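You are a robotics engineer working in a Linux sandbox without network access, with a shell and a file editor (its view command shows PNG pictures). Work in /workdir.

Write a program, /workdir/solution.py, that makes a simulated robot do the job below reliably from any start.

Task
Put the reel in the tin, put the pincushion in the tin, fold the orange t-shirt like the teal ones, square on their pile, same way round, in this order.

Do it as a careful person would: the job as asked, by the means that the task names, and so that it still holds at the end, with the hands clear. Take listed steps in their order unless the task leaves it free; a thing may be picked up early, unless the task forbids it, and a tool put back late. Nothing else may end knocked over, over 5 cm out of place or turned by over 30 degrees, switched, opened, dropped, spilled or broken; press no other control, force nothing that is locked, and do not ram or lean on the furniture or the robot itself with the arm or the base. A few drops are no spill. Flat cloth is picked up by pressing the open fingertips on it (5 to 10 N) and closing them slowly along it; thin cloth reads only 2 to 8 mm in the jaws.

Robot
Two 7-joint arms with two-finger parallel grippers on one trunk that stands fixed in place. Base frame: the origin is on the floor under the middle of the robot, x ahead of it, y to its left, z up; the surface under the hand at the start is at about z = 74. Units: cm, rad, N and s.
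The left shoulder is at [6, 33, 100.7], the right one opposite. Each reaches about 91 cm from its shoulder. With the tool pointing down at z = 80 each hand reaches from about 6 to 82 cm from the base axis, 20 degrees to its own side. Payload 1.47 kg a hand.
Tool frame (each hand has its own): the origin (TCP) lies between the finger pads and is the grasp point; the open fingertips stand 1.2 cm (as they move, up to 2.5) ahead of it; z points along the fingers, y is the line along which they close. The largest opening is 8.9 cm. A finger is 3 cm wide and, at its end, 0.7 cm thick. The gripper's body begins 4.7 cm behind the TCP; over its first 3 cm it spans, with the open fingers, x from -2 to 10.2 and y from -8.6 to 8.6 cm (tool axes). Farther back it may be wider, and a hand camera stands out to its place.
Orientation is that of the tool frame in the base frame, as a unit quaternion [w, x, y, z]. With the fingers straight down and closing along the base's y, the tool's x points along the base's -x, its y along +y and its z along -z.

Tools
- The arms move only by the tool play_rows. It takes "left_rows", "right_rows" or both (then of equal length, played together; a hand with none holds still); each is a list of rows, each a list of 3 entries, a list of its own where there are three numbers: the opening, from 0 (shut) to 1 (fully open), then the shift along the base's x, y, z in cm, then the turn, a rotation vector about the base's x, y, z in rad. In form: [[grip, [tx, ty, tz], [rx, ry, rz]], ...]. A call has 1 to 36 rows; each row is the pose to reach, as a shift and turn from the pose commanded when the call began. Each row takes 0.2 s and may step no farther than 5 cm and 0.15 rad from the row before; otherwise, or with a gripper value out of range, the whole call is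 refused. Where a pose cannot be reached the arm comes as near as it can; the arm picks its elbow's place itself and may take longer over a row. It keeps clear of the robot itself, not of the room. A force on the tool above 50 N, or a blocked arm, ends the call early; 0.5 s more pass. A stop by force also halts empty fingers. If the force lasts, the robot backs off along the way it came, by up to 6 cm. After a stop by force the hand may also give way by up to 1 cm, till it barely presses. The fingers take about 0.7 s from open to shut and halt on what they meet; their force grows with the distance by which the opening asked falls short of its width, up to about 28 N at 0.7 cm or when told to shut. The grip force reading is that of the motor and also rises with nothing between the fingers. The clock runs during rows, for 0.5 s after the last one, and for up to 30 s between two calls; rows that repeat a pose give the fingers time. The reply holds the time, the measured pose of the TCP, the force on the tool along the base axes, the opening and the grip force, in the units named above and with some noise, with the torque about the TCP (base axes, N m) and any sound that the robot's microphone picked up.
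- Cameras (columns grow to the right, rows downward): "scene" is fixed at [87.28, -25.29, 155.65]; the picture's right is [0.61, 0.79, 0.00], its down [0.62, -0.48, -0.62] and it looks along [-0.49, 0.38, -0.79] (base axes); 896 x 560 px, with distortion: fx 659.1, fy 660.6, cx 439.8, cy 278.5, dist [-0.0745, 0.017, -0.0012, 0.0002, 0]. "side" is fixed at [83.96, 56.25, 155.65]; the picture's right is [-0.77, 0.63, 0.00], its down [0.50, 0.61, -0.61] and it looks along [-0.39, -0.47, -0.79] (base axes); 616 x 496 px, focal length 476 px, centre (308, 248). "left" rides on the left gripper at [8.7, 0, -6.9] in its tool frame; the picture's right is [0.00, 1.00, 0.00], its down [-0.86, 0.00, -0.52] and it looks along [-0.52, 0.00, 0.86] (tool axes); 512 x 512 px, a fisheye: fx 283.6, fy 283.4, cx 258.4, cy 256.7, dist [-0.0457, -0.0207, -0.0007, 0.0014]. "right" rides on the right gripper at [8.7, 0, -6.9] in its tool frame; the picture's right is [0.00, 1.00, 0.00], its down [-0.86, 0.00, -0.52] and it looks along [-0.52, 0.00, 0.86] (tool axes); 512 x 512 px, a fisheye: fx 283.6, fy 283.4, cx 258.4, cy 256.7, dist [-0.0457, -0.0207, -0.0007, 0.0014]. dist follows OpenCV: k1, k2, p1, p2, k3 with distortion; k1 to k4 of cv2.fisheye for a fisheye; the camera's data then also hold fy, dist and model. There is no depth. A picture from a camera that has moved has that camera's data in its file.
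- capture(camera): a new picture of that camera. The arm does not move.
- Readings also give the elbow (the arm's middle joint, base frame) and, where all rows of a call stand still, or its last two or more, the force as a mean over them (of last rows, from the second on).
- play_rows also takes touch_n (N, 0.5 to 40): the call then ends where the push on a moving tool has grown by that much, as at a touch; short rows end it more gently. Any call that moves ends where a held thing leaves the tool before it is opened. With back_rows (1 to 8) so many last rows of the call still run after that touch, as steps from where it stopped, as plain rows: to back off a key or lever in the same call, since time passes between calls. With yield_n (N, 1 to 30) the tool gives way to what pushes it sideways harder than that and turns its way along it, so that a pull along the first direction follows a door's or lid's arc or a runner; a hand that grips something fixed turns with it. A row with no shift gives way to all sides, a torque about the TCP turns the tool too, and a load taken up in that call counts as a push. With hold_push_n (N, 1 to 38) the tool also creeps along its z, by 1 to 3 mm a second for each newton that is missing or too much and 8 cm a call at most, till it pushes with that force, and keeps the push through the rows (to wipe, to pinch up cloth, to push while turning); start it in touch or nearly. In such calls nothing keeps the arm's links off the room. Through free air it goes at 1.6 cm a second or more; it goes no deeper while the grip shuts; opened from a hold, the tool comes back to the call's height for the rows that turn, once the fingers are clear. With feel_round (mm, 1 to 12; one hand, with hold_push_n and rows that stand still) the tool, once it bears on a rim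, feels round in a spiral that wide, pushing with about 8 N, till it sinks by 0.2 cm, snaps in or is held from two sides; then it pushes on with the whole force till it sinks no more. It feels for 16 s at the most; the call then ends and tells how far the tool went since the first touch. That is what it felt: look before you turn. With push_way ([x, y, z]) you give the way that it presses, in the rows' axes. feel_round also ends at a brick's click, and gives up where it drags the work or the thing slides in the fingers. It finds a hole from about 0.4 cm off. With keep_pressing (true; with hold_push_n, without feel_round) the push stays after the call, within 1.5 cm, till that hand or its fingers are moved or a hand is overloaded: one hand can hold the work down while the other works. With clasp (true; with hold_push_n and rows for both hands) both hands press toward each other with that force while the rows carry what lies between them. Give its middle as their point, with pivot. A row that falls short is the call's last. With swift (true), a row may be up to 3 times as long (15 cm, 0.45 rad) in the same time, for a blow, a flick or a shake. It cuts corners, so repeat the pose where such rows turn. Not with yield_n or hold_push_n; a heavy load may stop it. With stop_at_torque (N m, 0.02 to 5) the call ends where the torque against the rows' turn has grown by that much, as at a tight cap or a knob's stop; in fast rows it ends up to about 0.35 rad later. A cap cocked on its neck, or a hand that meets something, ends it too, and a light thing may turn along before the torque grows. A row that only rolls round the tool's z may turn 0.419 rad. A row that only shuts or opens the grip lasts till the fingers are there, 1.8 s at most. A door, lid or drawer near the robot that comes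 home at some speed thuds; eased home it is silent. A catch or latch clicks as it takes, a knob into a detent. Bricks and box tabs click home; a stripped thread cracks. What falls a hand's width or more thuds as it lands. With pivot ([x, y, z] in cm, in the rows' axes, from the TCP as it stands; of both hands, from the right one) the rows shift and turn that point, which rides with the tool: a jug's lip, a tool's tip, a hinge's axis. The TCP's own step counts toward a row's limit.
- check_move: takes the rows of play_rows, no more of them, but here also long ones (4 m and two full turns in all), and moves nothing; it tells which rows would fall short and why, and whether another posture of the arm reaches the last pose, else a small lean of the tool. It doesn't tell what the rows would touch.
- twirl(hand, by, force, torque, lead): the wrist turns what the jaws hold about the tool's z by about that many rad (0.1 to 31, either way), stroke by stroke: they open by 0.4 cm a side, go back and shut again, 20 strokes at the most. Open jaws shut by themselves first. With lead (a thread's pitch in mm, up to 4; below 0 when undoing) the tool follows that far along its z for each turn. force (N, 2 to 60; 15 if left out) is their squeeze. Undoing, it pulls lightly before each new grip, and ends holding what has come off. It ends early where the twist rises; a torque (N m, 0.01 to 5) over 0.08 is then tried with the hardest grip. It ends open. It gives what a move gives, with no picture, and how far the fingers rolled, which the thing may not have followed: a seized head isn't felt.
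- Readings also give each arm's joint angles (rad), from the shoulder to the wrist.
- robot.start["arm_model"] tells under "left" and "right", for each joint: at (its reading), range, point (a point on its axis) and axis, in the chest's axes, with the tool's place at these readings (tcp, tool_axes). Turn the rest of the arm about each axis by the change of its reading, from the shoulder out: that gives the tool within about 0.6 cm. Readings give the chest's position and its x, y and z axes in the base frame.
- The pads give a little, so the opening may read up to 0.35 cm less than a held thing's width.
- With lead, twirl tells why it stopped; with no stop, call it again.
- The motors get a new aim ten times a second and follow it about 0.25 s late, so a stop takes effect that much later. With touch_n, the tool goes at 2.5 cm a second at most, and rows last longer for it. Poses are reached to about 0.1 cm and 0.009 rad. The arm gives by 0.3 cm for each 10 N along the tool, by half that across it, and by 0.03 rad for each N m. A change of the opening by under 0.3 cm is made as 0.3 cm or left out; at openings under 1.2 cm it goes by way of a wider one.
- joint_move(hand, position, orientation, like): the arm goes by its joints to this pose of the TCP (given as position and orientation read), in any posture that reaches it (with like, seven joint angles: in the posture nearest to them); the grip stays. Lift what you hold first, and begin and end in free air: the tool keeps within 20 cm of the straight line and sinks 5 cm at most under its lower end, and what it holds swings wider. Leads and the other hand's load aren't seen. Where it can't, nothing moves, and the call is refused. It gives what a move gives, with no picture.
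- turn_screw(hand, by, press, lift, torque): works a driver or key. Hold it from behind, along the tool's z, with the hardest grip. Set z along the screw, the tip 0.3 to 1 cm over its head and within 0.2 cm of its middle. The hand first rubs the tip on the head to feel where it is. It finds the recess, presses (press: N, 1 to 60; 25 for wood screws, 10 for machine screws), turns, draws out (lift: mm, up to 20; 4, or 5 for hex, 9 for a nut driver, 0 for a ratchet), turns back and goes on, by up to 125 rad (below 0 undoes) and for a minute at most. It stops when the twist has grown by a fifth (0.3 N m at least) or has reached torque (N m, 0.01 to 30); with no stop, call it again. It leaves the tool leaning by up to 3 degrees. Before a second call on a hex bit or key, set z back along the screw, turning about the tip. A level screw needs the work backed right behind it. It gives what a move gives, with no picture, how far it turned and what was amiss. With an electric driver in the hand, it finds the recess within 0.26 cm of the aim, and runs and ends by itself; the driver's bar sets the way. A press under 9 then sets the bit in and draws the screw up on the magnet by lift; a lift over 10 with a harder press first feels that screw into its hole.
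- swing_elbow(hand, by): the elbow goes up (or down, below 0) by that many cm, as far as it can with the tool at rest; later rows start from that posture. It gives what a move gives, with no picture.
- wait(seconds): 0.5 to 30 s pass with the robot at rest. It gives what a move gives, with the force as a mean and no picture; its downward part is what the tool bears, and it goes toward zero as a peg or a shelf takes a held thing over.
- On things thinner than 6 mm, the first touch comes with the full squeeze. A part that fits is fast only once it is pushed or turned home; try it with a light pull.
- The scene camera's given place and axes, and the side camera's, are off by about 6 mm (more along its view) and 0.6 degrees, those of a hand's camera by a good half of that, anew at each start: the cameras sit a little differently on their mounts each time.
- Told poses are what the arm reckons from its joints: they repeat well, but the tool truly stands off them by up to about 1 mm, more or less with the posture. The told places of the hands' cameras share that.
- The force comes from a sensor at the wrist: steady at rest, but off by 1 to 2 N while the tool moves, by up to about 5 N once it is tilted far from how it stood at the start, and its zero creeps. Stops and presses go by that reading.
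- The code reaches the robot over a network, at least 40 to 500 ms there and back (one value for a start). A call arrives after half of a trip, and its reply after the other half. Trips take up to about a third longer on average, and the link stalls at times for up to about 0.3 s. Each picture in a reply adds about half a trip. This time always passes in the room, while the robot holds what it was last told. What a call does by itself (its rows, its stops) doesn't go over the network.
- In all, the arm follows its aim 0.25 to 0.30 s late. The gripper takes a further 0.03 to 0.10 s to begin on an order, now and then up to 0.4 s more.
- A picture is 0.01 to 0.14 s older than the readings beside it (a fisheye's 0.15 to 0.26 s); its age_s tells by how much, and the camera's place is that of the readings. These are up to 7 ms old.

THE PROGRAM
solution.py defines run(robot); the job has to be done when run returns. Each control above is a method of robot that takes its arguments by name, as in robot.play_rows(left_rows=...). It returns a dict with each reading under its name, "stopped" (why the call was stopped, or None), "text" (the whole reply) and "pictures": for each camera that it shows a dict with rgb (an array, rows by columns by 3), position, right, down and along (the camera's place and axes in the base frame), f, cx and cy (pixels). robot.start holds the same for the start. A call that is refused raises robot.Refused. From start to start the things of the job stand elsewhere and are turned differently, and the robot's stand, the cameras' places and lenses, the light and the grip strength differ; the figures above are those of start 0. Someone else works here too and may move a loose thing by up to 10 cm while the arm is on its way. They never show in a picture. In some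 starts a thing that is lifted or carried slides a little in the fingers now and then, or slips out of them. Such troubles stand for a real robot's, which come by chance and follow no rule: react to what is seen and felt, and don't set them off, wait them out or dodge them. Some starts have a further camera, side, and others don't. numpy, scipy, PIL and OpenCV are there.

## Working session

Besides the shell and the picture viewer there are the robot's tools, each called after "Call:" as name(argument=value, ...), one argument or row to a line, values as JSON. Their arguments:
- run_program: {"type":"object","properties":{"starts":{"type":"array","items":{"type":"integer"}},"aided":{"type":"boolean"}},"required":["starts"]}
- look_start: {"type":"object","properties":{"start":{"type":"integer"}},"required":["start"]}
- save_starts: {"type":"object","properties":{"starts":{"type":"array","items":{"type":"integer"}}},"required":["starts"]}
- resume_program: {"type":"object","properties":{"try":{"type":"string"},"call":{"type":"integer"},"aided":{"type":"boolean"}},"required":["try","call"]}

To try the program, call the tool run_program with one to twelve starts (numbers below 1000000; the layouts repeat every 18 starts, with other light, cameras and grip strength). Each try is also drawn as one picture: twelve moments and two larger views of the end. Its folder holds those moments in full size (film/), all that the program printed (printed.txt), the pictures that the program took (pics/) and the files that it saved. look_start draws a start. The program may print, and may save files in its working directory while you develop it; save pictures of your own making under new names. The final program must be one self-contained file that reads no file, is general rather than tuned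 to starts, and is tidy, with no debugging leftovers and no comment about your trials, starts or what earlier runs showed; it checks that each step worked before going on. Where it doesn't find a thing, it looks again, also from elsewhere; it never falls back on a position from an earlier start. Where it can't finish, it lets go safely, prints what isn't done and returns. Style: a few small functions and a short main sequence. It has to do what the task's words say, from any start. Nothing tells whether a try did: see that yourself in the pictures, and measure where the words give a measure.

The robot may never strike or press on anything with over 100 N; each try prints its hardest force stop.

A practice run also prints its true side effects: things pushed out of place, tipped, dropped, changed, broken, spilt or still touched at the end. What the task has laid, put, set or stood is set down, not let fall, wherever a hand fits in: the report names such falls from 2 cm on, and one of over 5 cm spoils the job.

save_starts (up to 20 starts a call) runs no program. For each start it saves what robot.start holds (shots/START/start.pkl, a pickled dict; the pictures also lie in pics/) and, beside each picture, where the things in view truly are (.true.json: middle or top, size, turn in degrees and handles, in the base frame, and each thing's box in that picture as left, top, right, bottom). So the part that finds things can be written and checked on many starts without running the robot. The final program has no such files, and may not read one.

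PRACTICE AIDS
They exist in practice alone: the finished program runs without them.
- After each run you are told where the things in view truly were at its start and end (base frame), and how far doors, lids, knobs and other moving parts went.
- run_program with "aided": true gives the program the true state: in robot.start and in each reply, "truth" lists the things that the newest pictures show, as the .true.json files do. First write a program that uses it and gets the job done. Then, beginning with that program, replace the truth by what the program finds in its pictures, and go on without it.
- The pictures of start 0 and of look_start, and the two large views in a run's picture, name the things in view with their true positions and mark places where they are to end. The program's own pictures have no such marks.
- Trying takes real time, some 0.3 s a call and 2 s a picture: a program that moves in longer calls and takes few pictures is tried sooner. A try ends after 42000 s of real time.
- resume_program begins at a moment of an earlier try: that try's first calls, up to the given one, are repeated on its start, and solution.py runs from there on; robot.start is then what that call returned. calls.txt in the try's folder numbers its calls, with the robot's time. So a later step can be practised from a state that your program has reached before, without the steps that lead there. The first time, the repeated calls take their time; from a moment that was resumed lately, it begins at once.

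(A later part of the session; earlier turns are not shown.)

```bash
cd /workdir; cat src/c_tin.py src/d_shape.py
```

```text
# ---------------------------------------------------------------- looking round

def overlook(hand, target, height):
    """A pose from which the hand's camera sees the target from about that far above."""
    way = outward(hand, target)
    for tilt in range(8, 71, 2) if gap(target, SHOULDER[hand]) > 53 else range(8, -25, -2):
        z, sight = lean(way, tilt), lean(way, tilt - 8)
        eye = at(target, TABLE) - sight * height
        p = eye - 8.7 * wrist_axes(hand, eye, z)[:, 0] + 6.9 * z
        cramp = max(0, 33 - wrist(hand, p, z) @ way)
        p += way * cramp
        if cramp < 1 and np.linalg.norm(wrist(hand, p, z)) < REACH:
            break
    return p, rolled(hand, p, z, 0)


class Scene:
    """What is known of the table and where the things were last seen."""

    def __init__(self, rig):
        self.rig, self.last, self.picture = rig, {}, None
        pictures = [dict(rig.state['pictures'][h], jaws=rig.opening(h)) for h in HANDS]
        rig.unwind()
        pictures = [rig.picture(h) for h in HANDS] + pictures
        self.table = Table(pictures)
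        for name in SEEN_AT:
            self.last[name] = next(filter(None, (see(name, p, self.table) for p in pictures)), None)

    def view(self, target, height, hand=None):
        """A picture of the target from above, taken by the given hand or else the nearer one."""
        hand = hand or nearest_hand(target)
        aim = {hand: overlook(hand, target, height)}
        if not self.rig.reach(aim):
            self.rig.reach(aim)
        self.picture = self.rig.picture(hand)
        return self.picture

    def find(self, name, hand=None):
        """Look closely at a thing where it was last seen; if it isn't there, search the table."""
        height = 40 if name in ('pile', 'shirt') else 30
        hands = [hand] if hand else HANDS
        lookouts = [(h, SHOULDER[h] + far * np.array([np.cos(a), np.sin(a), 0]))
                    for far in (60, 76) for a in (0, -.8, .6) for h in hands if a * SIDE[h] < .5 or h == 'right']
        for lookout in [None] + lookouts:
            if lookout:
                self.last[name] = see(name, self.view(lookout[1], 46, lookout[0]), self.table) or self.last[name]
            for _ in range(3):
                guess = self.last[name]
                if guess is None:
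                    break
                self.last[name] = thing = see(name, self.view(guess.middle, height, hand), self.table, guess.middle)
                if thing and gap(thing.middle, guess.middle) < 5:
                    return thing
        raise Failed(f'the {name} was not found')


# ---------------------------------------------------------------- reel and pincushion

WIDTH = {'reel': 3., 'pincushion': 4.2}


def standing(p, turn, clearance):
    """The TCP's place when the pads' ends are at p and the fingertips clear the table by so much."""
    z = turn.apply(UP)
    return at(p - 1.2 * z, TABLE + clearance - TIPS * z[2] + 1.5 * np.hypot(z[0], z[1]))


def tilt_of(turn):
    return np.degrees(np.arccos(np.clip(-turn.apply(UP)[2], -1, 1)))


def grips(name, thing, hand, picture):
    """Ways to take a thing as (orientation, width), those with free room and little lean first."""
    view = Map(picture, thing.middle, 9, .2)
    clutter = (view.saturation > .35) & (thing.distance(view.points) > .8)
    if name == 'reel':
        ways = [(across(thing.way), 3., 0), (thing.way, 4.4, 12)]
    else:
        ways = [(Rot.from_rotvec(UP * a).apply(across(outward(hand, thing.middle))), 4.2, 5 * abs(a))
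                for a in np.linspace(-1.5, 1.5, 9)]
    rated = []
    for closing, width, dislike in ways:
        turn = upright(hand, at(thing.middle, TABLE + 6), closing)
        if turn is not None:
            fingers = Thing(thing.middle, closing, width + 5, 3.6).distance(view.points) < 0
            rated.append((dislike + tilt_of(turn) + 8 * view.area(clutter & fingers), turn, width))
    return [r[1:] for r in sorted(rated, key=lambda r: r[0])]


def holds(rig, hand, width):
    return abs(rig.opening(hand) - width) < 1.6


def pick(rig, scene, name, hand):
    """Take the reel or the pincushion; returns its width in the jaws and the tool's lean, or None."""
    thing = scene.find(name, hand)
    ways = grips(name, thing, hand, rig.picture(hand))
    if not ways:
        return None
    turn, width = ways[0]
    p = standing(thing.middle, turn, .4)
    rig.reach({hand: (p + 7 * UP, turn, width + 2.2)})
    again = see(name, rig.picture(hand), scene.table, thing.middle)
    if again and gap(again.middle, thing.middle) > 1.5:
        scene.last[name] = again
        return None
    rig.move({hand: (p, turn, None)}, step=2, touch_n=6)
    if rig.place(hand)[2] < p[2] + .8:
        rig.move({hand: (None, None, 0, 2)})
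    if rig.jaws[hand] or not holds(rig, hand, width):
        rig.move({hand: [(None, None, width + 2.2), (p + 10 * UP, None, None)]})
        return None
    rig.move({hand: (p + 10 * UP, None, None)}, step=2.5)
    return width, tilt_of(turn)


def set_down(rig, hand, spot, turn, floor, width):
    """Lower what the hand holds until it stands on the floor at spot, let go and rise."""
    p = standing(spot, turn, floor + .4)
    rig.reach({hand: (p + 8 * UP, turn)})
    if holds(rig, hand, width):
        rig.move({hand: (p + 3.5 * UP, turn, None)}, step=2.5)
        rig.move({hand: (p - .3 * UP, turn, None)}, step=1, touch_n=3)
        rig.move({hand: [(None, None, width + 1.4, 3), (p + 10 * UP, None, None)]}, step=2.5)
    rig.move({hand: (None, None, OPEN)})


def free_spot(scene, hand):
    """A clear place on the table that both hands reach, for passing a thing on."""
    spots = np.array([scene.table.spot(s, d) for s in range(-50, 51, 2) for d in range(6, 30, 2)])
    room = np.min([t.distance(spots) for t in scene.last.values() if t], axis=0)
    far = [max(gap(p, SHOULDER[OTHER[hand]]), gap(p, SHOULDER[hand])) for p in spots]
    return spots[np.argmin(far + 10 * np.maximum(7 - room, 0))]


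def slot(scene, name, tin):
    """The place in the tin for a thing: in the half that the other thing leaves free."""
    other = scene.last['reel' if name == 'pincushion' else 'pincushion']
    inside = other and tin.distance(other.middle) < 0
    halves = [tin.middle + sign * 2.9 * tin.way for sign in (1, -1)]
    return max(halves, key=lambda p: gap(p, other.middle) if inside else -np.linalg.norm(p[:2]))


def put_in_tin(rig, scene, name):
    for _ in range(8):
        tin = scene.find('tin')
        thing = scene.find(name)
        if tin.distance(thing.middle) < -1:
            return
        hand = nearest_hand(thing.middle, tin.middle)
        passing = max(gap(t.middle, SHOULDER[hand]) for t in (thing, tin)) > 78
        hand = nearest_hand(thing.middle) if passing else hand
        passing = passing and hand != nearest_hand(tin.middle)
        held = pick(rig, scene, name, hand)
        if not held:
            rig.move({hand: (None, None, OPEN)})
            continue
        width, tilt = held
        if passing:
            spot = free_spot(scene, hand)
            closings, floor = [across(outward(hand, spot))], 0
        else:
            tin = scene.find('tin', hand)
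            spot, closings, floor = slot(scene, name, tin), [across(tin.way), tin.way], .4
        turns = [upright(hand, at(spot, TABLE + 8), c, tilt) for c in closings]
        turn = min((t for t in turns if t is not None), key=lambda t: tilt_of(t) // 12)
        set_down(rig, hand, spot, turn, floor, width)
        scene.last[name] = Thing(spot, tin.way, 4, 4)
    raise Failed(f'the {name} could not be put in the tin')



# ---------------------------------------------------------------- the shirt's shape

# halves of outlines, as (how far from the hem, how far from the middle line)
FLAT = np.array([(0, 15.7), (25.5, 15.7), (24.5, 20), (31.5, 25), (38.5, 14.5), (43, 7), (41, 4), (40.5, 0)])
LANE = np.array([(-1, 18), (21, 18), (23, 19.5), (30, 25.5), (42, 25.5), (49, 12)])    # what a lay sweeps
WIDE_LANE = np.array([(-1, 18), (13, 18), (15, 23.5), (35, 25.5), (50, 25.5)])         # with the hem landing aside
HEM_DEPTH = 46.     # how far from the table's edge the hem lies for folding
PILE_HEIGHT = 4.2


class Frame:
    """A place on the table with a direction; for the flat shirt, the middle of its hem and the way to its collar."""

    def __init__(self, origin, way):
        self.origin, self.way, self.left = at(origin, TABLE), level(way), across(way)

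    def spot(self, along, side=0):
        return self.origin + along * self.way + side * self.left

    def local(self, points):
        return (points - self.origin) @ np.array([self.way, self.left]).T

    def moved(self, along):
        return Frame(self.spot(along), self.way)

    def reversed(self):
        return Frame(self.origin, -self.way)

    def toward(self, other, share):
        return Frame(self.origin + (other.origin - self.origin) * share, turned(self.way, angle(self.way, other.way) * share))

    def near(self, other, distance, degrees):
        return gap(self.origin, other.origin) < distance and abs(angle(self.way, other.way)) < degrees

    def box(self, length=23., width=19.):
        return Thing(self.origin, self.way, length, width)


def outside(half, points):
    """How far points (along, side) lie outside the outline that has the given half."""
    outline = np.concatenate([half, half[::-1] * (1, -1)]).astype('f4')
    return -np.array([cv2.pointPolygonTest(outline, (float(a), float(b)), True) for a, b in points])


def fit(half, rim, frame):
    """The frame near the given one in which the outline fits the rim's points best."""
    def moved(x):
        way = turned(frame.way, 3 * x[2])
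        return Frame(frame.spot(20) + at(x, 0) - 20 * way, way)

    x = np.ones(3) * .1
    for scale in (2., .5):
        x = least_squares(lambda x: outside(half, moved(x - 10).local(rim)), x + 10, loss='cauchy', f_scale=scale,
                          diff_step=.01, max_nfev=15).x - 10
    return moved(x)


def settle(frame, lacks):
    """The frame near the given one that leaves little of the lacks, which are lengths that count above 0."""
    def moved(x):
        return Frame(frame.origin + at(x, 0), turned(frame.way, 5 * x[2]))

    return moved(least_squares(lambda x: np.r_[.08 * (x - 20), np.maximum(lacks(moved(x - 20)), 0)], np.full(3, 20.),
                               diff_step=.01, max_nfev=25).x - 20)


def rectangle(cloth, way):
    """The rectangle that fits the cloth's hull, with its direction near the given one."""
    frame = Frame(cloth.mean(0), way)
    hull = cv2.convexHull(frame.local(cloth).astype('f4'))[:, 0]
    edges = (np.roll(hull, -1, 0) - hull) @ [1, 1j]
    frame = Frame(frame.origin, turned(way, np.angle(np.abs(edges) @ np.exp(4j * np.angle(edges)), deg=True) / 4))
    m = cv2.moments(cv2.convexHull(frame.local(cloth).astype('f4')))
    return Thing(frame.spot(m['m10'] / m['m00'], m['m01'] / m['m00']), frame.way,
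                 np.sqrt(12 * m['mu20'] / m['m00']), np.sqrt(12 * m['mu02'] / m['m00']))


def extent(frame, cloth, direction, offset, band=.8):
    """How far the cloth reaches along a direction from the frame's origin, on the line at offset to its left."""
    q = Frame(frame.origin, direction).local(cloth)
    return q[np.abs(q[:, 1] - offset) < band, 0].max(initial=-np.inf)


def look_at_cloth(scene, target, height=48, lift=.4, colours=('orange',)):
    """Points of the cloth that lies so far above the table, and of its free rim."""
    view = Map(scene.view(target, height), at(target, TABLE + lift), 44, .2)
    depth = scene.table.depth(view.points)
    mask = see_shirt(view, (depth > -3) & (depth < 66) & (scene.last['tin'].distance(view.points) > 0), colours)
    if mask is None:
        raise Failed('the cloth is not where it was left')
    scene.last['pile' if 'teal' in colours else 'shirt'] = view.box(mask)
    rim = mask & ~ndimage.binary_erosion(mask) & ndimage.binary_erosion(view.seen, iterations=3) & (depth > 1)
    return view.points[mask], view.points[rim][::3]


def see_folded(scene, frame, lift, colours):
    """The frame at the middle of folded cloth that lies about at the given frame, and the cloth's points."""
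    for _ in range(3):
        cloth, _ = look_at_cloth(scene, frame.origin, 40, lift, colours)
        box, guess = rectangle(cloth, frame.way), frame
        frame = Frame(box.middle, box.way)
        if gap(frame.origin, guess.origin) < 7:
            break
    return frame, cloth


# ---------------------------------------------------------------- making room

def radius(p):
    return min(gap(p, SHOULDER[hand]) for hand in HANDS)


def stretch(frame, along, apart):
    """How far the farther hand is from its shoulder when both hold the shirt so far from its hem and so far apart."""
    return max(gap(frame.spot(along, -SIDE[hand] * apart / 2), SHOULDER[hand]) for hand in HANDS)


def room(frame, half, thing):
    return outside(half, frame.local(thing.outline())).min()


def space(a, b):
    """The gap between two rectangles (below 0: they overlap)."""
    ways = np.array([a.way, across(a.way), b.way, across(b.way)]).T
    a, b = a.outline() @ ways, b.outline() @ ways
    return max((a.min(0) - b.max(0)).max(), (b.min(0) - a.max(0)).max())


def press(rig, hand, p, force):
    """Lower a hand onto what lies at p or a little below, until it presses with about that force."""
    free = rig.force(hand)[2]
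    rig.move({hand: (p + 2 * UP, None, None)})
    rig.move({hand: (p - .6 * UP, None, None)}, step=.5, touch_n=3)
    for _ in range(6):
        missing = force - rig.force(hand)[2] + free
        if abs(missing) < 1.5:
            break
        rig.move({hand: (rig.place(hand) - np.clip(missing / 15, -.3, .4) * UP, None, None)})


def slide(rig, here, there, top=0., force=5.):
    """Press the open fingertips on cloth at one frame's origin and slide it along to the other frame."""
    hand = nearest_hand(here.origin, there.origin)
    far = max(here, there, key=lambda frame: gap(frame.origin, SHOULDER[hand]))
    camera = angle(far.way, outward(hand, far.origin))

    def pose(frame, clearance):
        p, turn, _ = touching(hand, frame.origin, clearance, turned(frame.way, camera))
        return p + 1.2 * turn.apply(UP), turn, OPEN

    rig.reach({hand: pose(here, top + 7)})
    low = pose(here, top)[0]
    press(rig, hand, low, force)
    top += rig.place(hand)[2] - low[2]
    count = 2 + int(gap(here.origin, there.origin) / 6 + abs(angle(here.way, there.way)) / 25)
    rig.move({hand: [pose(here.toward(there, share), top) for share in np.linspace(0, 1, count)]}, step=2)
    rig.move({hand: (rig.place(hand) + 6 * UP, None, None)})


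class Pile:
    """The teal pile, which is slid about as a whole, also with the shirt on it."""

    def __init__(self, rig, scene):
        self.rig, self.scene, self.loaded = rig, scene, False
        found = scene.find('pile')
        self.frame, self.cloth = Frame(found.middle, found.way), None
        self.home = self.look()

    def look(self):
        colours = ('teal', 'orange') if self.loaded else ('teal',)
        self.frame, self.cloth = see_folded(self.scene, self.frame, PILE_HEIGHT + self.loaded, colours)
        return self.frame

    def slide_to(self, goal, distance, degrees):
        """Returns whether the pile got so near the goal; a firm press keeps its layers from slipping on each other."""
        for _ in range(3):
            if self.look().near(goal, distance, degrees):
                return True
            slide(self.rig, self.frame, goal, PILE_HEIGHT + .7 * self.loaded, 12 if self.loaded else 7)
            self.frame = goal
        return self.look().near(goal, distance, degrees)

    def go_home(self):
        """Slide the pile back, sparing it the last few degrees of the turn; returns whether it got there."""
        spared = np.clip(angle(self.home.way, self.frame.way), -6, 6)
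        return self.slide_to(Frame(self.home.origin, turned(self.home.way, spared)), 2.8, 14)


def shortfall(lane):
    """By how much the hands fall short of laying the hem at the lane's end and folding it there."""
    return next((short for short in np.arange(0, 35, .5)
                 if stretch(lane, 2 + short, 26) < 85.5 and radius(lane.spot(2 + short)) < 87), 35)


def choose_lanes(scene):
    """Where the shirt is first laid, hem away from the robot, and where it is then laid flat for folding.

    Both are the same unless one hand hardly reaches onto the table; then the second runs along the table's edge.
    """
    table, tin, pile = scene.table, scene.last['tin'], scene.last['pile']

    def cost(frame, effort):
        return 9 * max(2 - room(frame, LANE, pile), 0) + .25 * max(1 - room(frame, WIDE_LANE, tin), 0) + effort

    start = pile.middle @ table.left
    first = min((Frame(table.spot(start + s, HEM_DEPTH), -table.inward) for s in range(15, 60)),
                key=lambda f: cost(f, .3 * stretch(f, 7, 26) + 3 * max(stretch(f, 25, 44) - 86, 0)))
    if min(shortfall(first), shortfall(Frame(table.spot(0, HEM_DEPTH), first.way))) < 14:
        return first, first
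    way = -table.left * SIDE[OTHER[nearest_hand(first.origin)]]
    return first, min((Frame(table.spot(start + s, d), way) for s in range(45, 75) for d in range(20, 27)),
                      key=lambda f: cost(f, 3 * max(stretch(f, 2, 26) - 83, stretch(f, 43, 26) - 88, 0)
                                         - table.depth(f.origin) + .6 * f.origin @ way))


def slide_tin(rig, scene, goal):
    """Take the tin by its rim and slide it to the goal."""
    tin = scene.last['tin']
    hand, shift = nearest_hand(tin.middle, goal), at(goal - tin.middle, 0)
    walls = [(tin.middle + sign * (size / 2 - .4) * normal, normal, dislike) for sign in (1, -1)
             for normal, size, dislike in ((across(tin.way), tin.width, 0), (tin.way, tin.length, 25))]
    rated = []
    for p, normal, dislike in walls:
        turn = upright(hand, at(max(p, p + shift, key=lambda p: gap(p, SHOULDER[hand])), TABLE + 8), normal)
        if turn is not None:
            rated.append((dislike + tilt_of(turn), tips_at(p, turn, 1.5), turn))
    if not rated:
        return
    _, p, turn = min(rated, key=lambda r: r[0])
    rig.reach({hand: (p + 7 * UP, turn, 2.6)})
    rig.move({hand: (p + 3 * UP, None, None)})
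    rig.move({hand: (p, None, None)}, step=1.5, touch_n=6)
    if rig.place(hand)[2] < p[2] + .8:
        rig.move({hand: [(None, None, 0), (p + shift, None, None), (None, None, 2.6)]}, step=1.5)
    rig.move({hand: (rig.place(hand) + 8 * UP, None, None)}, step=2.5)
    tin.middle = tin.middle + shift


def make_room(rig, scene, pile):
    """Slide the pile and the tin aside where they keep the hands from the shirt; returns the lanes."""
    def clearance(shift):
        moved = Thing(tin.middle + shift, tin.way, tin.length, tin.width)
        return min(room(first, WIDE_LANE, moved), room(lane, LANE, moved))

    table, (first, lane) = scene.table, choose_lanes(scene)
    aside = first.origin @ table.left
    if first is lane and aside > 12:
        aside = min(aside, table.free_to_right(scene.view(pile.frame.origin, 40), pile.frame.origin) - 13)
        if aside > 3:
            pile.slide_to(Frame(pile.frame.origin - aside * table.left, table.inward), 3, 12)
            first, lane = choose_lanes(scene)
    for _ in range(3):
        tin = scene.find('tin')
        if clearance(0) > 0:
            break
        shifts = [table.left * s + table.inward * d for s in range(22) for d in range(-14, 17, 2)
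                  if d >= min(0, 11 - table.depth(tin.middle))]
        slide_tin(rig, scene, tin.middle + min(shifts, key=lambda s: np.linalg.norm(s) + 9 * max(1.2 - clearance(s), 0)
                                               + max(radius(tin.middle + s) - 74, 0)))
    return first, lane


def return_tin(rig, scene, home):
    """Returns whether the tin is back in its place."""
    for _ in range(4):
        if gap(scene.find('tin').middle, home) < 1.5:
            return True
        slide_tin(rig, scene, home)
    return False
```

```bash
cd /workdir; cat src/e_air.py src/f_fold.py
```

```text
# ---------------------------------------------------------------- holding cloth

def has_cloth(rig, *hands):
    return all(.06 < rig.opening(hand) < 1.8 for hand in hands)


def pinch(rig, grips, depth, scoop=0):
    """Gather an edge of the cloth with one or both hands; grips gives each (edge point, inward way, camera's side).

    The inner finger pins the cloth so far from its edge while the outer one, lower by the scoop, sweeps up to it.
    """
    width, starts, ends = depth + 1.9, {}, {}
    for hand, (edge, inward, camera) in grips.items():
        p, turn, _ = touching(hand, edge + depth * inward, -.05, camera, scoop * np.sign(across(camera) @ inward), scoop > 0)
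        ends[hand] = p + UP * width / 2 * abs(turn.apply([0, 1, 0])[2])
        starts[hand] = ends[hand] - inward * width / 2, turn
    rig.reach({hand: (p + 5 * UP, turn, width) for hand, (p, turn) in starts.items()})
    free = {hand: rig.force(hand)[2] for hand in grips}
    rig.move({hand: (p, None, None, 3) for hand, (p, _) in starts.items()})
    closing = {}
    for hand, (p, _) in starts.items():
        z = rig.place(hand)[2] - np.clip((7 - rig.force(hand)[2] + free[hand]) / 22, -.6, .4)
        closing[hand] = [(at(p, z), None, None), (at(ends[hand], z), None, 0, 3)]
    rig.move(closing)
    if not has_cloth(rig, *grips):
        let_go(rig, {hand: -inward * 2 for hand, (_, inward, _) in grips.items()})
        return False
    return True


def let_go(rig, sweeps, width=3.2):
    """Open the hands, sweep each along its vector so that the gathered edge lies down, and rise."""
    ways = {}
    for hand, sweep in sweeps.items():
        p = rig.place(hand) + UP * width / 2 * abs(rig.turn(hand).apply([0, 1, 0])[2])
        ways[hand] = [(p, None, width), (p + sweep, None, None, 1 + int(np.linalg.norm(sweep) / 2)), (p + sweep + 9 * UP, None, None)]
    rig.move(ways, step=3.6)


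def spread(frame, span, cameras, path):
    """Waypoints for both hands, span apart across the frame, from (along, clearance) pairs."""
    return {hand: [carrying(hand, frame.spot(along, SIDE[hand] * span / 2), clearance, cameras[hand])
                   for along, clearance in path] for hand in HANDS}


# ---------------------------------------------------------------- opening the shirt by its sleeves

HANG = np.array([59., 17., 131.])     # where the left hand holds the shirt up
HANG_WAY = np.array([-.47, .88, 0.])  # where the held tip points then, so that the other sleeve hangs toward the right hand


def find_flap(scene, toward=None):
    """The flap that sticks out farthest from the heap, or toward a given side: its middle and the way it points."""
    heap = scene.find('shirt')
    view = Map(scene.picture, at(heap.middle, TABLE + 1), 36, .2)
    mask = see_shirt(view, scene.table.covers(view.points))
    cloth, blunt = view.points[mask], view.points[view.morph(mask, cv2.MORPH_OPEN, 5 if toward is None else 2.5)]
    tip = blunt[(np.linalg.norm(blunt - cloth.mean(0), axis=1) if toward is None else blunt @ toward).argmax()]
    flap = cloth[np.linalg.norm(cloth - tip, axis=1) < (6 if toward is None else 4.2)].mean(0)
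    return flap, level(unit(tip - flap) + unit(tip - cloth.mean(0)))


def take_flap(rig, p, way):
    """Grip a flap across, with the left hand if it can; returns the hand and whether the tip is on the camera's side."""
    rated = []
    for hand, side, twist in product(HANDS, (1, -1), (0, 15, -15, 30, -30)):
        camera = side * turned(way, twist)
        turn = squared(hand, at(p, TABLE + 6), camera, beside(hand, p, across(camera)))
        if turn is not None:
            strain = tilt_of(turn) + max(abs(roll_of(hand, p, turn)) - 125, 0) + 20 * (side != SIDE[hand])
            rated.append((strain + .8 * abs(twist) + 55 * (hand == 'right'), hand, side, turn))
    if not rated:
        raise Failed('the shirt is out of reach')
    _, hand, side, turn = min(rated, key=lambda r: r[0])
    slant = turn.apply(UP) @ way
    low = tips_at(p + way * (.7 + 2 * max(slant, 0)), turn, .3 - .3 * abs(slant))
    rig.reach({hand: (low + 6 * UP, turn, 5.6)})
    rig.move({hand: [(low, None, None, 3), (None, None, 0)]})
    return hand, side


def rise(rig, hand):
    """A waypoint that lifts the shirt off the table."""
    here = rig.place(hand)
    return carrying(hand, here - 6 * outward(hand, here), 38, rig.turn(hand).apply([1, 0, 0]) + 1e-3 * outward(hand, here))


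def pass_flap(rig, scene, lane, side):
    """Lay the flap that the right hand holds within the left hand's reach, pointing to the table's edge."""
    inward, spot = scene.table.inward, lane.spot(HEM_DEPTH - 8)
    camera = -side * inward
    rig.move({'right': [rise(rig, 'right'), carrying('right', spot + 30 * inward, 42, camera),
                        carrying('right', spot + 5 * inward, 8, camera), carrying('right', spot, .5, camera),
                        (None, None, 5.), carrying('right', spot, 9, camera)]})
    scene.last['shirt'] = Thing(spot + 14 * inward, inward, 36, 18)


def take_sleeve(rig, scene, lane, toward):
    """Get the heap's outermost flap into the left hand; returns whether its tip is on the camera's side."""
    for _ in range(5):
        hand, side = take_flap(rig, *find_flap(scene, toward))
        if not has_cloth(rig, hand):
            let_go(rig, {hand: 0 * UP}, 5.6)
        elif hand == 'left':
            return side
        else:
            pass_flap(rig, scene, lane, side)
            toward = -scene.table.inward
    raise Failed('the shirt could not be picked up')


def side_look(target, z, back, tilt=58, jaws=OPEN):
    """The right hand's pose at height z that points at the target from so far away."""
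    p = at(target - back * outward('right', target), z)
    return p, rolled('right', p, lean(outward('right', p), tilt), 0), jaws


def lowest_ray(picture, top, ahead):
    """The line of sight to the hanging shirt that dips most steeply in the direction ahead, or None."""
    view = Map(picture, top - 42 * UP, 28, .15, rows=-UP, columns=across(ahead))
    found = view.blobs(view.morph(view.colour('orange'), cv2.MORPH_OPEN, .6), 8)
    if not found:
        return None
    cloth = view.points[found[0]]
    low = cloth[cloth[:, 2] < cloth[:, 2].min() + .4]
    return unit(low[np.linalg.norm(low - low[low[:, 2].argmin()], axis=1) < 4].mean(0) - picture['position'])


def lowest_tip(rig, top):
    """The lowest tip of the shirt that hangs from top, from two looks of the right hand side by side; or None."""
    ahead, eyes, rays = turned(outward('right', top), -15), [], []
    p, turn, _ = side_look(top, 92, 14, 63)
    for shift in (-7, 7):
        rig.move({'right': [(p + shift * across(ahead), turn, OPEN), (None, None, None)]})
        picture = rig.picture('right')
        eyes.append(np.array(picture['position']))
        rays.append(lowest_ray(picture, top, ahead))
        if rays[-1] is None:
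            return None
    far = np.linalg.lstsq(np.stack([rays[0], -rays[1]], 1), eyes[1] - eyes[0], rcond=None)[0]
    a, b = (eye + f * ray for eye, f, ray in zip(eyes, far, rays))
    return (a + b) / 2 if np.linalg.norm(a - b) < 2.5 and gap(a, top) < 15 and a[2] > TABLE + 6 else None


def take_other_sleeve(rig, side):
    """Hold the shirt up with the left hand and grip its lowest tip with the right one."""
    top = HANG - 8 * HANG_WAY - 4 * outward('left', HANG)
    turn = squared('left', HANG, side * HANG_WAY, outward('left', HANG))
    rig.move({'left': [rise(rig, 'left'), (HANG, turn, None), (None, None, None, 2)],
              'right': [(None, None, OPEN), side_look(top - 7 * across(outward('right', top)), 92, 17)]})
    for attempt in range(4):
        if not has_cloth(rig, 'left'):
            break
        tip = lowest_tip(rig, top)
        if tip is None:
            rig.move({'left': (HANG - 5 * UP, None, None)})
        else:
            z = tip[2] + 2 + .6 * attempt
            rig.move({'right': [side_look(tip, z + 1.5, 8, 70, 5.), side_look(tip, z, -.3, 71, 5.), (None, None, 0)]}, step=4)
            if has_cloth(rig, *HANDS):
                return True
            rig.move({'right': [(None, None, 5.), side_look(tip, z, 9, 68)]})
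    return False


def open_by_sleeves(rig, scene, lane, toward):
    """Take the shirt by both sleeves and lay it down with its hem flat and away from the robot."""
    table, side = scene.table, take_sleeve(rig, scene, lane, toward)
    if not take_other_sleeve(rig, side):
        rig.move({'right': rig.rest('right')})
        put_down(rig, scene)
        return False
    span = np.linalg.norm(np.subtract(*[rig.place(h) + 1.5 * rig.turn(h).apply(UP) for h in HANDS])) + 3
    frame = Frame(lane.spot(HEM_DEPTH, 2.5), table.inward)
    far = next((d for d in range(31, 0, -1) if stretch(frame.moved(d).reversed(), 0, span) < 88), 0)
    near = np.clip(far - 26, -3, 4)
    rig.move(spread(frame, span, {'left': side * table.left, 'right': table.left},
                    [(far, 37), (far, 28), (near, 14), (near / 2 + 4, 10), (9, 1.5)]), step=4.2)
    let_go(rig, {hand: table.left * SIDE[hand] for hand in HANDS}, 3.5)
    return True


# ---------------------------------------------------------------- laying it flat by its hem

def hem_corners(cloth, rim, ahead):
    """The ends of the cloth's straight far edge, for the left and the right hand; None if it is no hem."""
    def on_edge(way):
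        return np.sum(rim @ way > (cloth @ way).max() - 1.2)

    frame = Frame(cloth.mean(0), max((turned(ahead, a) for a in range(-36, 37, 2)), key=on_edge))
    q = frame.local(cloth)
    far = q[q[:, 0] > q[:, 0].max() - 3.]
    sides = np.sort(far[:, 1])
    run = max(np.split(sides, np.flatnonzero(np.diff(sides) > 1) + 1), key=np.ptp)
    if not 27 < np.ptp(run) < 35:
        return None
    return {hand: frame.spot(extent(frame, cloth, frame.way, end - 2.5 * SIDE[hand]), end)
            for hand, end in (('left', run[-1]), ('right', run[0]))}


def lay_by_hem(rig, corners, now, lane):
    """Lift the shirt by the corners of its hem, so that it hangs open, and lay it collar first in the lane."""
    hem = Frame((corners['left'] + corners['right']) / 2, -across(corners['left'] - corners['right']))
    if not pinch(rig, {h: (corners[h] - 2 * hem.way, -SIDE[h] * hem.left, hem.way) for h in HANDS}, 2.8):
        return False
    span = min(gap(*corners.values()) - 3.6, 26.4)
    lifted, start = now.moved(43).reversed(), lane.moved(max(43, 38 + shortfall(lane))).reversed()
    length = gap(start.origin, lane.spot(2 + shortfall(lane)))
    ways = spread(hem, span, dict.fromkeys(HANDS, hem.way), [(-4, 10)])
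    for frame in (lifted.toward(start, share) for share in np.linspace(0, 1, 4)):
        for hand, way in spread(frame, span, dict.fromkeys(HANDS, frame.way), [(0, 46)]).items():
            ways[hand] += way
    rig.move(ways, step=4.6)
    rig.move(spread(start, span, dict.fromkeys(HANDS, start.way), [(0, 39), (30, 4), (length, .8)]), step=4)
    let_go(rig, dict.fromkeys(HANDS, 0 * UP), 4.4)
    return True


def lies_flat(scene, frame, cloth, rim):
    """Whether the shirt lies face down with its body smooth and its shoulders out."""
    q = frame.local(rim)
    body = np.abs(outside(FLAT, q[q[:, 0] < 22]))
    view = Map(scene.picture, frame.spot(24), 14, .3)
    shoulders = [extent(frame, cloth, frame.way, side, 2) for side in (-6, 6)]
    out = all(along > 39 or scene.table.depth(frame.spot(along, side)) < 1 for along, side in zip(shoulders, (-6, 6)))
    return len(body) > 60 and np.percentile(body, 85) < 2 and out and view.area(view.colour('yellow')) < 10


def lay_out(rig, scene, first, lane):
    """Bring the shirt from its heap to lie flat and face down in the lane; returns its frame and its points."""
    now, toward, laid = None, None, False
    for _ in range(8):
        if now is None:
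            now = first if open_by_sleeves(rig, scene, first, toward) else None
            toward, laid = scene.table.left, False
            continue
        cloth, rim = look_at_cloth(scene, now.spot(24 if laid else 29), 48 if laid else 40)
        if laid:
            frame = fit(FLAT, rim, lane.moved(shortfall(lane)))
            if lies_flat(scene, frame, cloth, rim):
                return frame, cloth
        corners = hem_corners(cloth, rim, -now.way)
        if corners is None:
            now = None
        elif lay_by_hem(rig, corners, now, lane):
            now, laid = lane, True
    raise Failed('the shirt could not be laid out flat')


# ---------------------------------------------------------------- folding

SHOULDER_GRIP = 3.
CREASE = 8.3        # how far from the middle line the sides are folded
APART = 13.6        # how far apart the hands hold an end of the folded shirt
OVERLAP = 2.5       # how far beyond the hem the hands take the shoulders


def half_widths(frame, cloth, sign, stations):
    return np.array([extent(frame, cloth, sign * frame.left, -sign * along) for along in stations])


def turn_in(rig, frame, edge, end, lift):
    """Pinch a point of the shirt's side, lift it till the cloth hangs free and lay it over at end; False if missed."""
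    inward, depth = -np.sign(frame.local(edge)[1]) * frame.left, 3.
    start = edge + depth * inward
    hand, half = handiest(start, start + .3 * (end - start)), gap(start, end) / 2
    camera = beside(hand, (start + end) / 2, inward)
    if not pinch(rig, {hand: (edge, inward, camera)}, depth):
        return False
    sideways, lengthways = inward * (inward @ (end - start)), frame.way * (frame.way @ (end - start))
    arc = [(.22, 0, .45 * half + 3), (.55, 0, half + 1.5 + lift), (.8, .4, .55 * half + 3 + .4 * lift), (1, 1, 1.9)]
    rig.move({hand: [touching(hand, start + over * sideways + along * lengthways, clearance, camera)
                     for over, along, clearance in arc]}, step=3)
    let_go(rig, {hand: 3.5 * inward})
    return True


def fold_sleeve(rig, table, frame, cloth, sign):
    """Turn one side of the shirt in by its sleeve."""
    stations = np.arange(25, 37, .5)
    widths = half_widths(frame, cloth, sign, stations)
    best = np.argmax(widths - .3 * np.abs(stations - 30))
    along, width = stations[best], widths[best]
    if sign * frame.left @ table.inward < -.5:
        width = min(width, table.depth(frame.spot(along)) - 3.2)
    return turn_in(rig, frame, frame.spot(along, sign * width), frame.spot(along, sign * (2 * CREASE - width + 4.3)), 0)


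def fold_corner(rig, frame, cloth, sign):
    """Turn in a corner of the hem that has not followed its sleeve."""
    q = frame.local(cloth) * (1, sign)
    along = q[np.argmax(q[:, 1] - .35 * q[:, 0]), 0] + 2.2
    width = half_widths(frame, cloth, sign, [along])[0]
    end = frame.spot(min(along, 3), sign * np.clip(17.2 - width, 3, 5))
    return turn_in(rig, frame, frame.spot(along, sign * width), end, 2)


def strip_frame(frame, cloth):
    """The frame of the shirt with its sides folded in, which lies about at the given frame."""
    box = rectangle(cloth, frame.way)
    middle = Frame(box.middle, box.way)
    return middle.moved(-extent(middle, cloth, -box.way, 0, 2))


def see_strip(scene, frame):
    cloth, _ = look_at_cloth(scene, frame.spot(22), 46, .7)
    return strip_frame(frame, cloth), cloth


def fold_sides(rig, scene, frame, cloth):
    """Fold both sides in; returns the frame and the points of the strip."""
    folds = {-1: 0, 1: 0}
    for _ in range(9):
        sleeves = [sign for sign in folds if half_widths(frame, cloth, sign, range(24, 37)).max() > CREASE + 6]
        corners = [sign for sign in folds if half_widths(frame, cloth, sign, range(1, 10)).max() > 11.2 and folds[sign] < 2]
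        if not sleeves and not corners:
            return strip_frame(frame, cloth), cloth
        for sign in sleeves or corners:
            if not (fold_sleeve(rig, scene.table, frame, cloth, sign) if sleeves else fold_corner(rig, frame, cloth, sign)):
                break
            folds[sign] += not sleeves
        cloth = see_strip(scene, frame)[1]
    raise Failed('the sides of the shirt are not folded in')


class Pair:
    """Both hands side by side on an end of the shirt, closing along it; the frames point away from the robot.

    A hand's camera is on its outer side if the wrist rolls so far. The wrists lean apart, the more if it doesn't.
    """

    def __init__(self, rig, frames):
        self.rig, self.sides, self.held = rig, {}, {}
        for hand in HANDS:
            roll = max(abs(angle(outward(hand, f.spot(0, SIDE[hand] * APART / 2)), SIDE[hand] * f.left)) for f in frames)
            self.sides[hand] = SIDE[hand] if roll < 156 else -SIDE[hand]
        self.lean = .1 if self.sides == SIDE else .36

    def camera(self, hand, frame):
        return self.sides[hand] * (frame.left - self.lean * SIDE[hand] * UP)

    def take(self, frame, cloth, depth, scoop):
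        """Pinch the cloth's near end; returns how far along the frame the hands hold it, or None."""
        side = APART / 2 - 3.5 * self.lean
        ends = {hand: -extent(frame, cloth, -frame.way, -SIDE[hand] * APART / 2) for hand in HANDS}
        middle = np.mean([*ends.values()])
        self.held = {hand: (end - middle, SIDE[hand] * (side - .2)) for hand, end in ends.items()}
        grips = {hand: (frame.spot(end, SIDE[hand] * side), frame.way, self.camera(hand, frame)) for hand, end in ends.items()}
        return middle + depth if pinch(self.rig, grips, depth, scoop) else None

    def carry(self, path, step=3.2):
        """Take what the hands hold through (frame, clearance, scoop, least rows); returns whether they kept it."""
        self.rig.move({hand: [(*touching(hand, frame.spot(*self.held[hand]), clearance, self.camera(hand, frame),
                                         -scoop * self.sides[hand], True), rows)
                              for frame, clearance, scoop, rows in path] for hand in HANDS}, step=step)
        return has_cloth(self.rig, *HANDS)


def pull_in(frame):
    """How far the strip is drawn toward its collar, so that both hands reach beyond its hem."""
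    pulls = np.arange(22, 5, -2)
    return float(np.interp(81, [stretch(frame, pull - OVERLAP - 3, APART) for pull in pulls], pulls))


def place_strip(rig, scene, frame, cloth):
    """Slide the strip to where its shoulders lie on the table and both hands can fold it."""
    def lacks(middle):
        strip = middle.moved(-21)
        pull = pull_in(strip)
        corners = np.array([strip.spot(along, side) for along in (0, 44) for side in (-9, 9)])
        return [5.3 - scene.table.depth(corners).min(),
                1 - min(space(middle.moved(pull / 2 - 2).box(40 + pull, 20), scene.last[name]) for name in ('tin', 'pile')) - 8,
                29 - min(gap(strip.spot(38 + pull, -SIDE[h] * APART / 2), SHOULDER[OTHER[h]]) for h in HANDS),
                stretch(strip, pull - OVERLAP - 3, APART) - 84, stretch(strip, 41, APART) - 80, stretch(strip, 39 + pull, APART) - 84]

    for _ in range(3):
        goal = settle(frame.moved(21), lambda f: [*lacks(f), .3 * abs(frame.local(f.spot(-17))[1])])
        if max(lacks(frame.moved(21))) < 1.8 or goal.near(frame.moved(21), 1, 3):
            break
        along, side = frame.local(goal.spot(21)) - (42, 0)
        lead = 12 if along < -abs(side) else 32
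        slide(rig, frame.moved(lead), goal.moved(lead - 21))
        frame, cloth = see_strip(scene, goal.moved(-21))
    return frame, cloth


def fold_across(rig, frame, cloth):
    """Draw the strip nearer and bring its shoulders over its hem; returns the frame of the folded shirt, or None."""
    pull = pull_in(frame)
    end = frame.moved(pull - OVERLAP).reversed()
    pair = Pair(rig, [end.moved(-42), end])
    grip = pair.take(end, cloth, SHOULDER_GRIP, 6)
    if grip is None:
        return None
    back = grip - pull
    legs = [[(grip, 2), (back, 3)], [(.8 * back, 10.8), (.5 * back, 18)], [(.22 * back, 12.4)], [(0, 3.4)]]
    if not all(pair.carry([(end.moved(along), clearance, 0, 1) for along, clearance in leg]) for leg in legs):
        return None
    let_go(rig, dict.fromkeys(HANDS, 4 * end.way - .8 * UP))
    return end.moved(-8)


def fold(rig, scene, frame, cloth):
    """Fold the flat shirt; returns the frame at the middle of the bundle, pointing to its collar."""
    frame, cloth = fold_sides(rig, scene, frame, cloth)
    for _ in range(4):
        box = rectangle(cloth, frame.way)
        if box.length < 37 or box.width > 25:
            raise Failed('the sides of the shirt did not stay folded in')
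        frame, cloth = place_strip(rig, scene, frame, cloth)
        bundle = fold_across(rig, frame, cloth)
        if bundle:
            return bundle
        put_down(rig, scene)
        frame, cloth = see_strip(scene, frame)
    raise Failed('the shoulders of the shirt could not be gripped')
```

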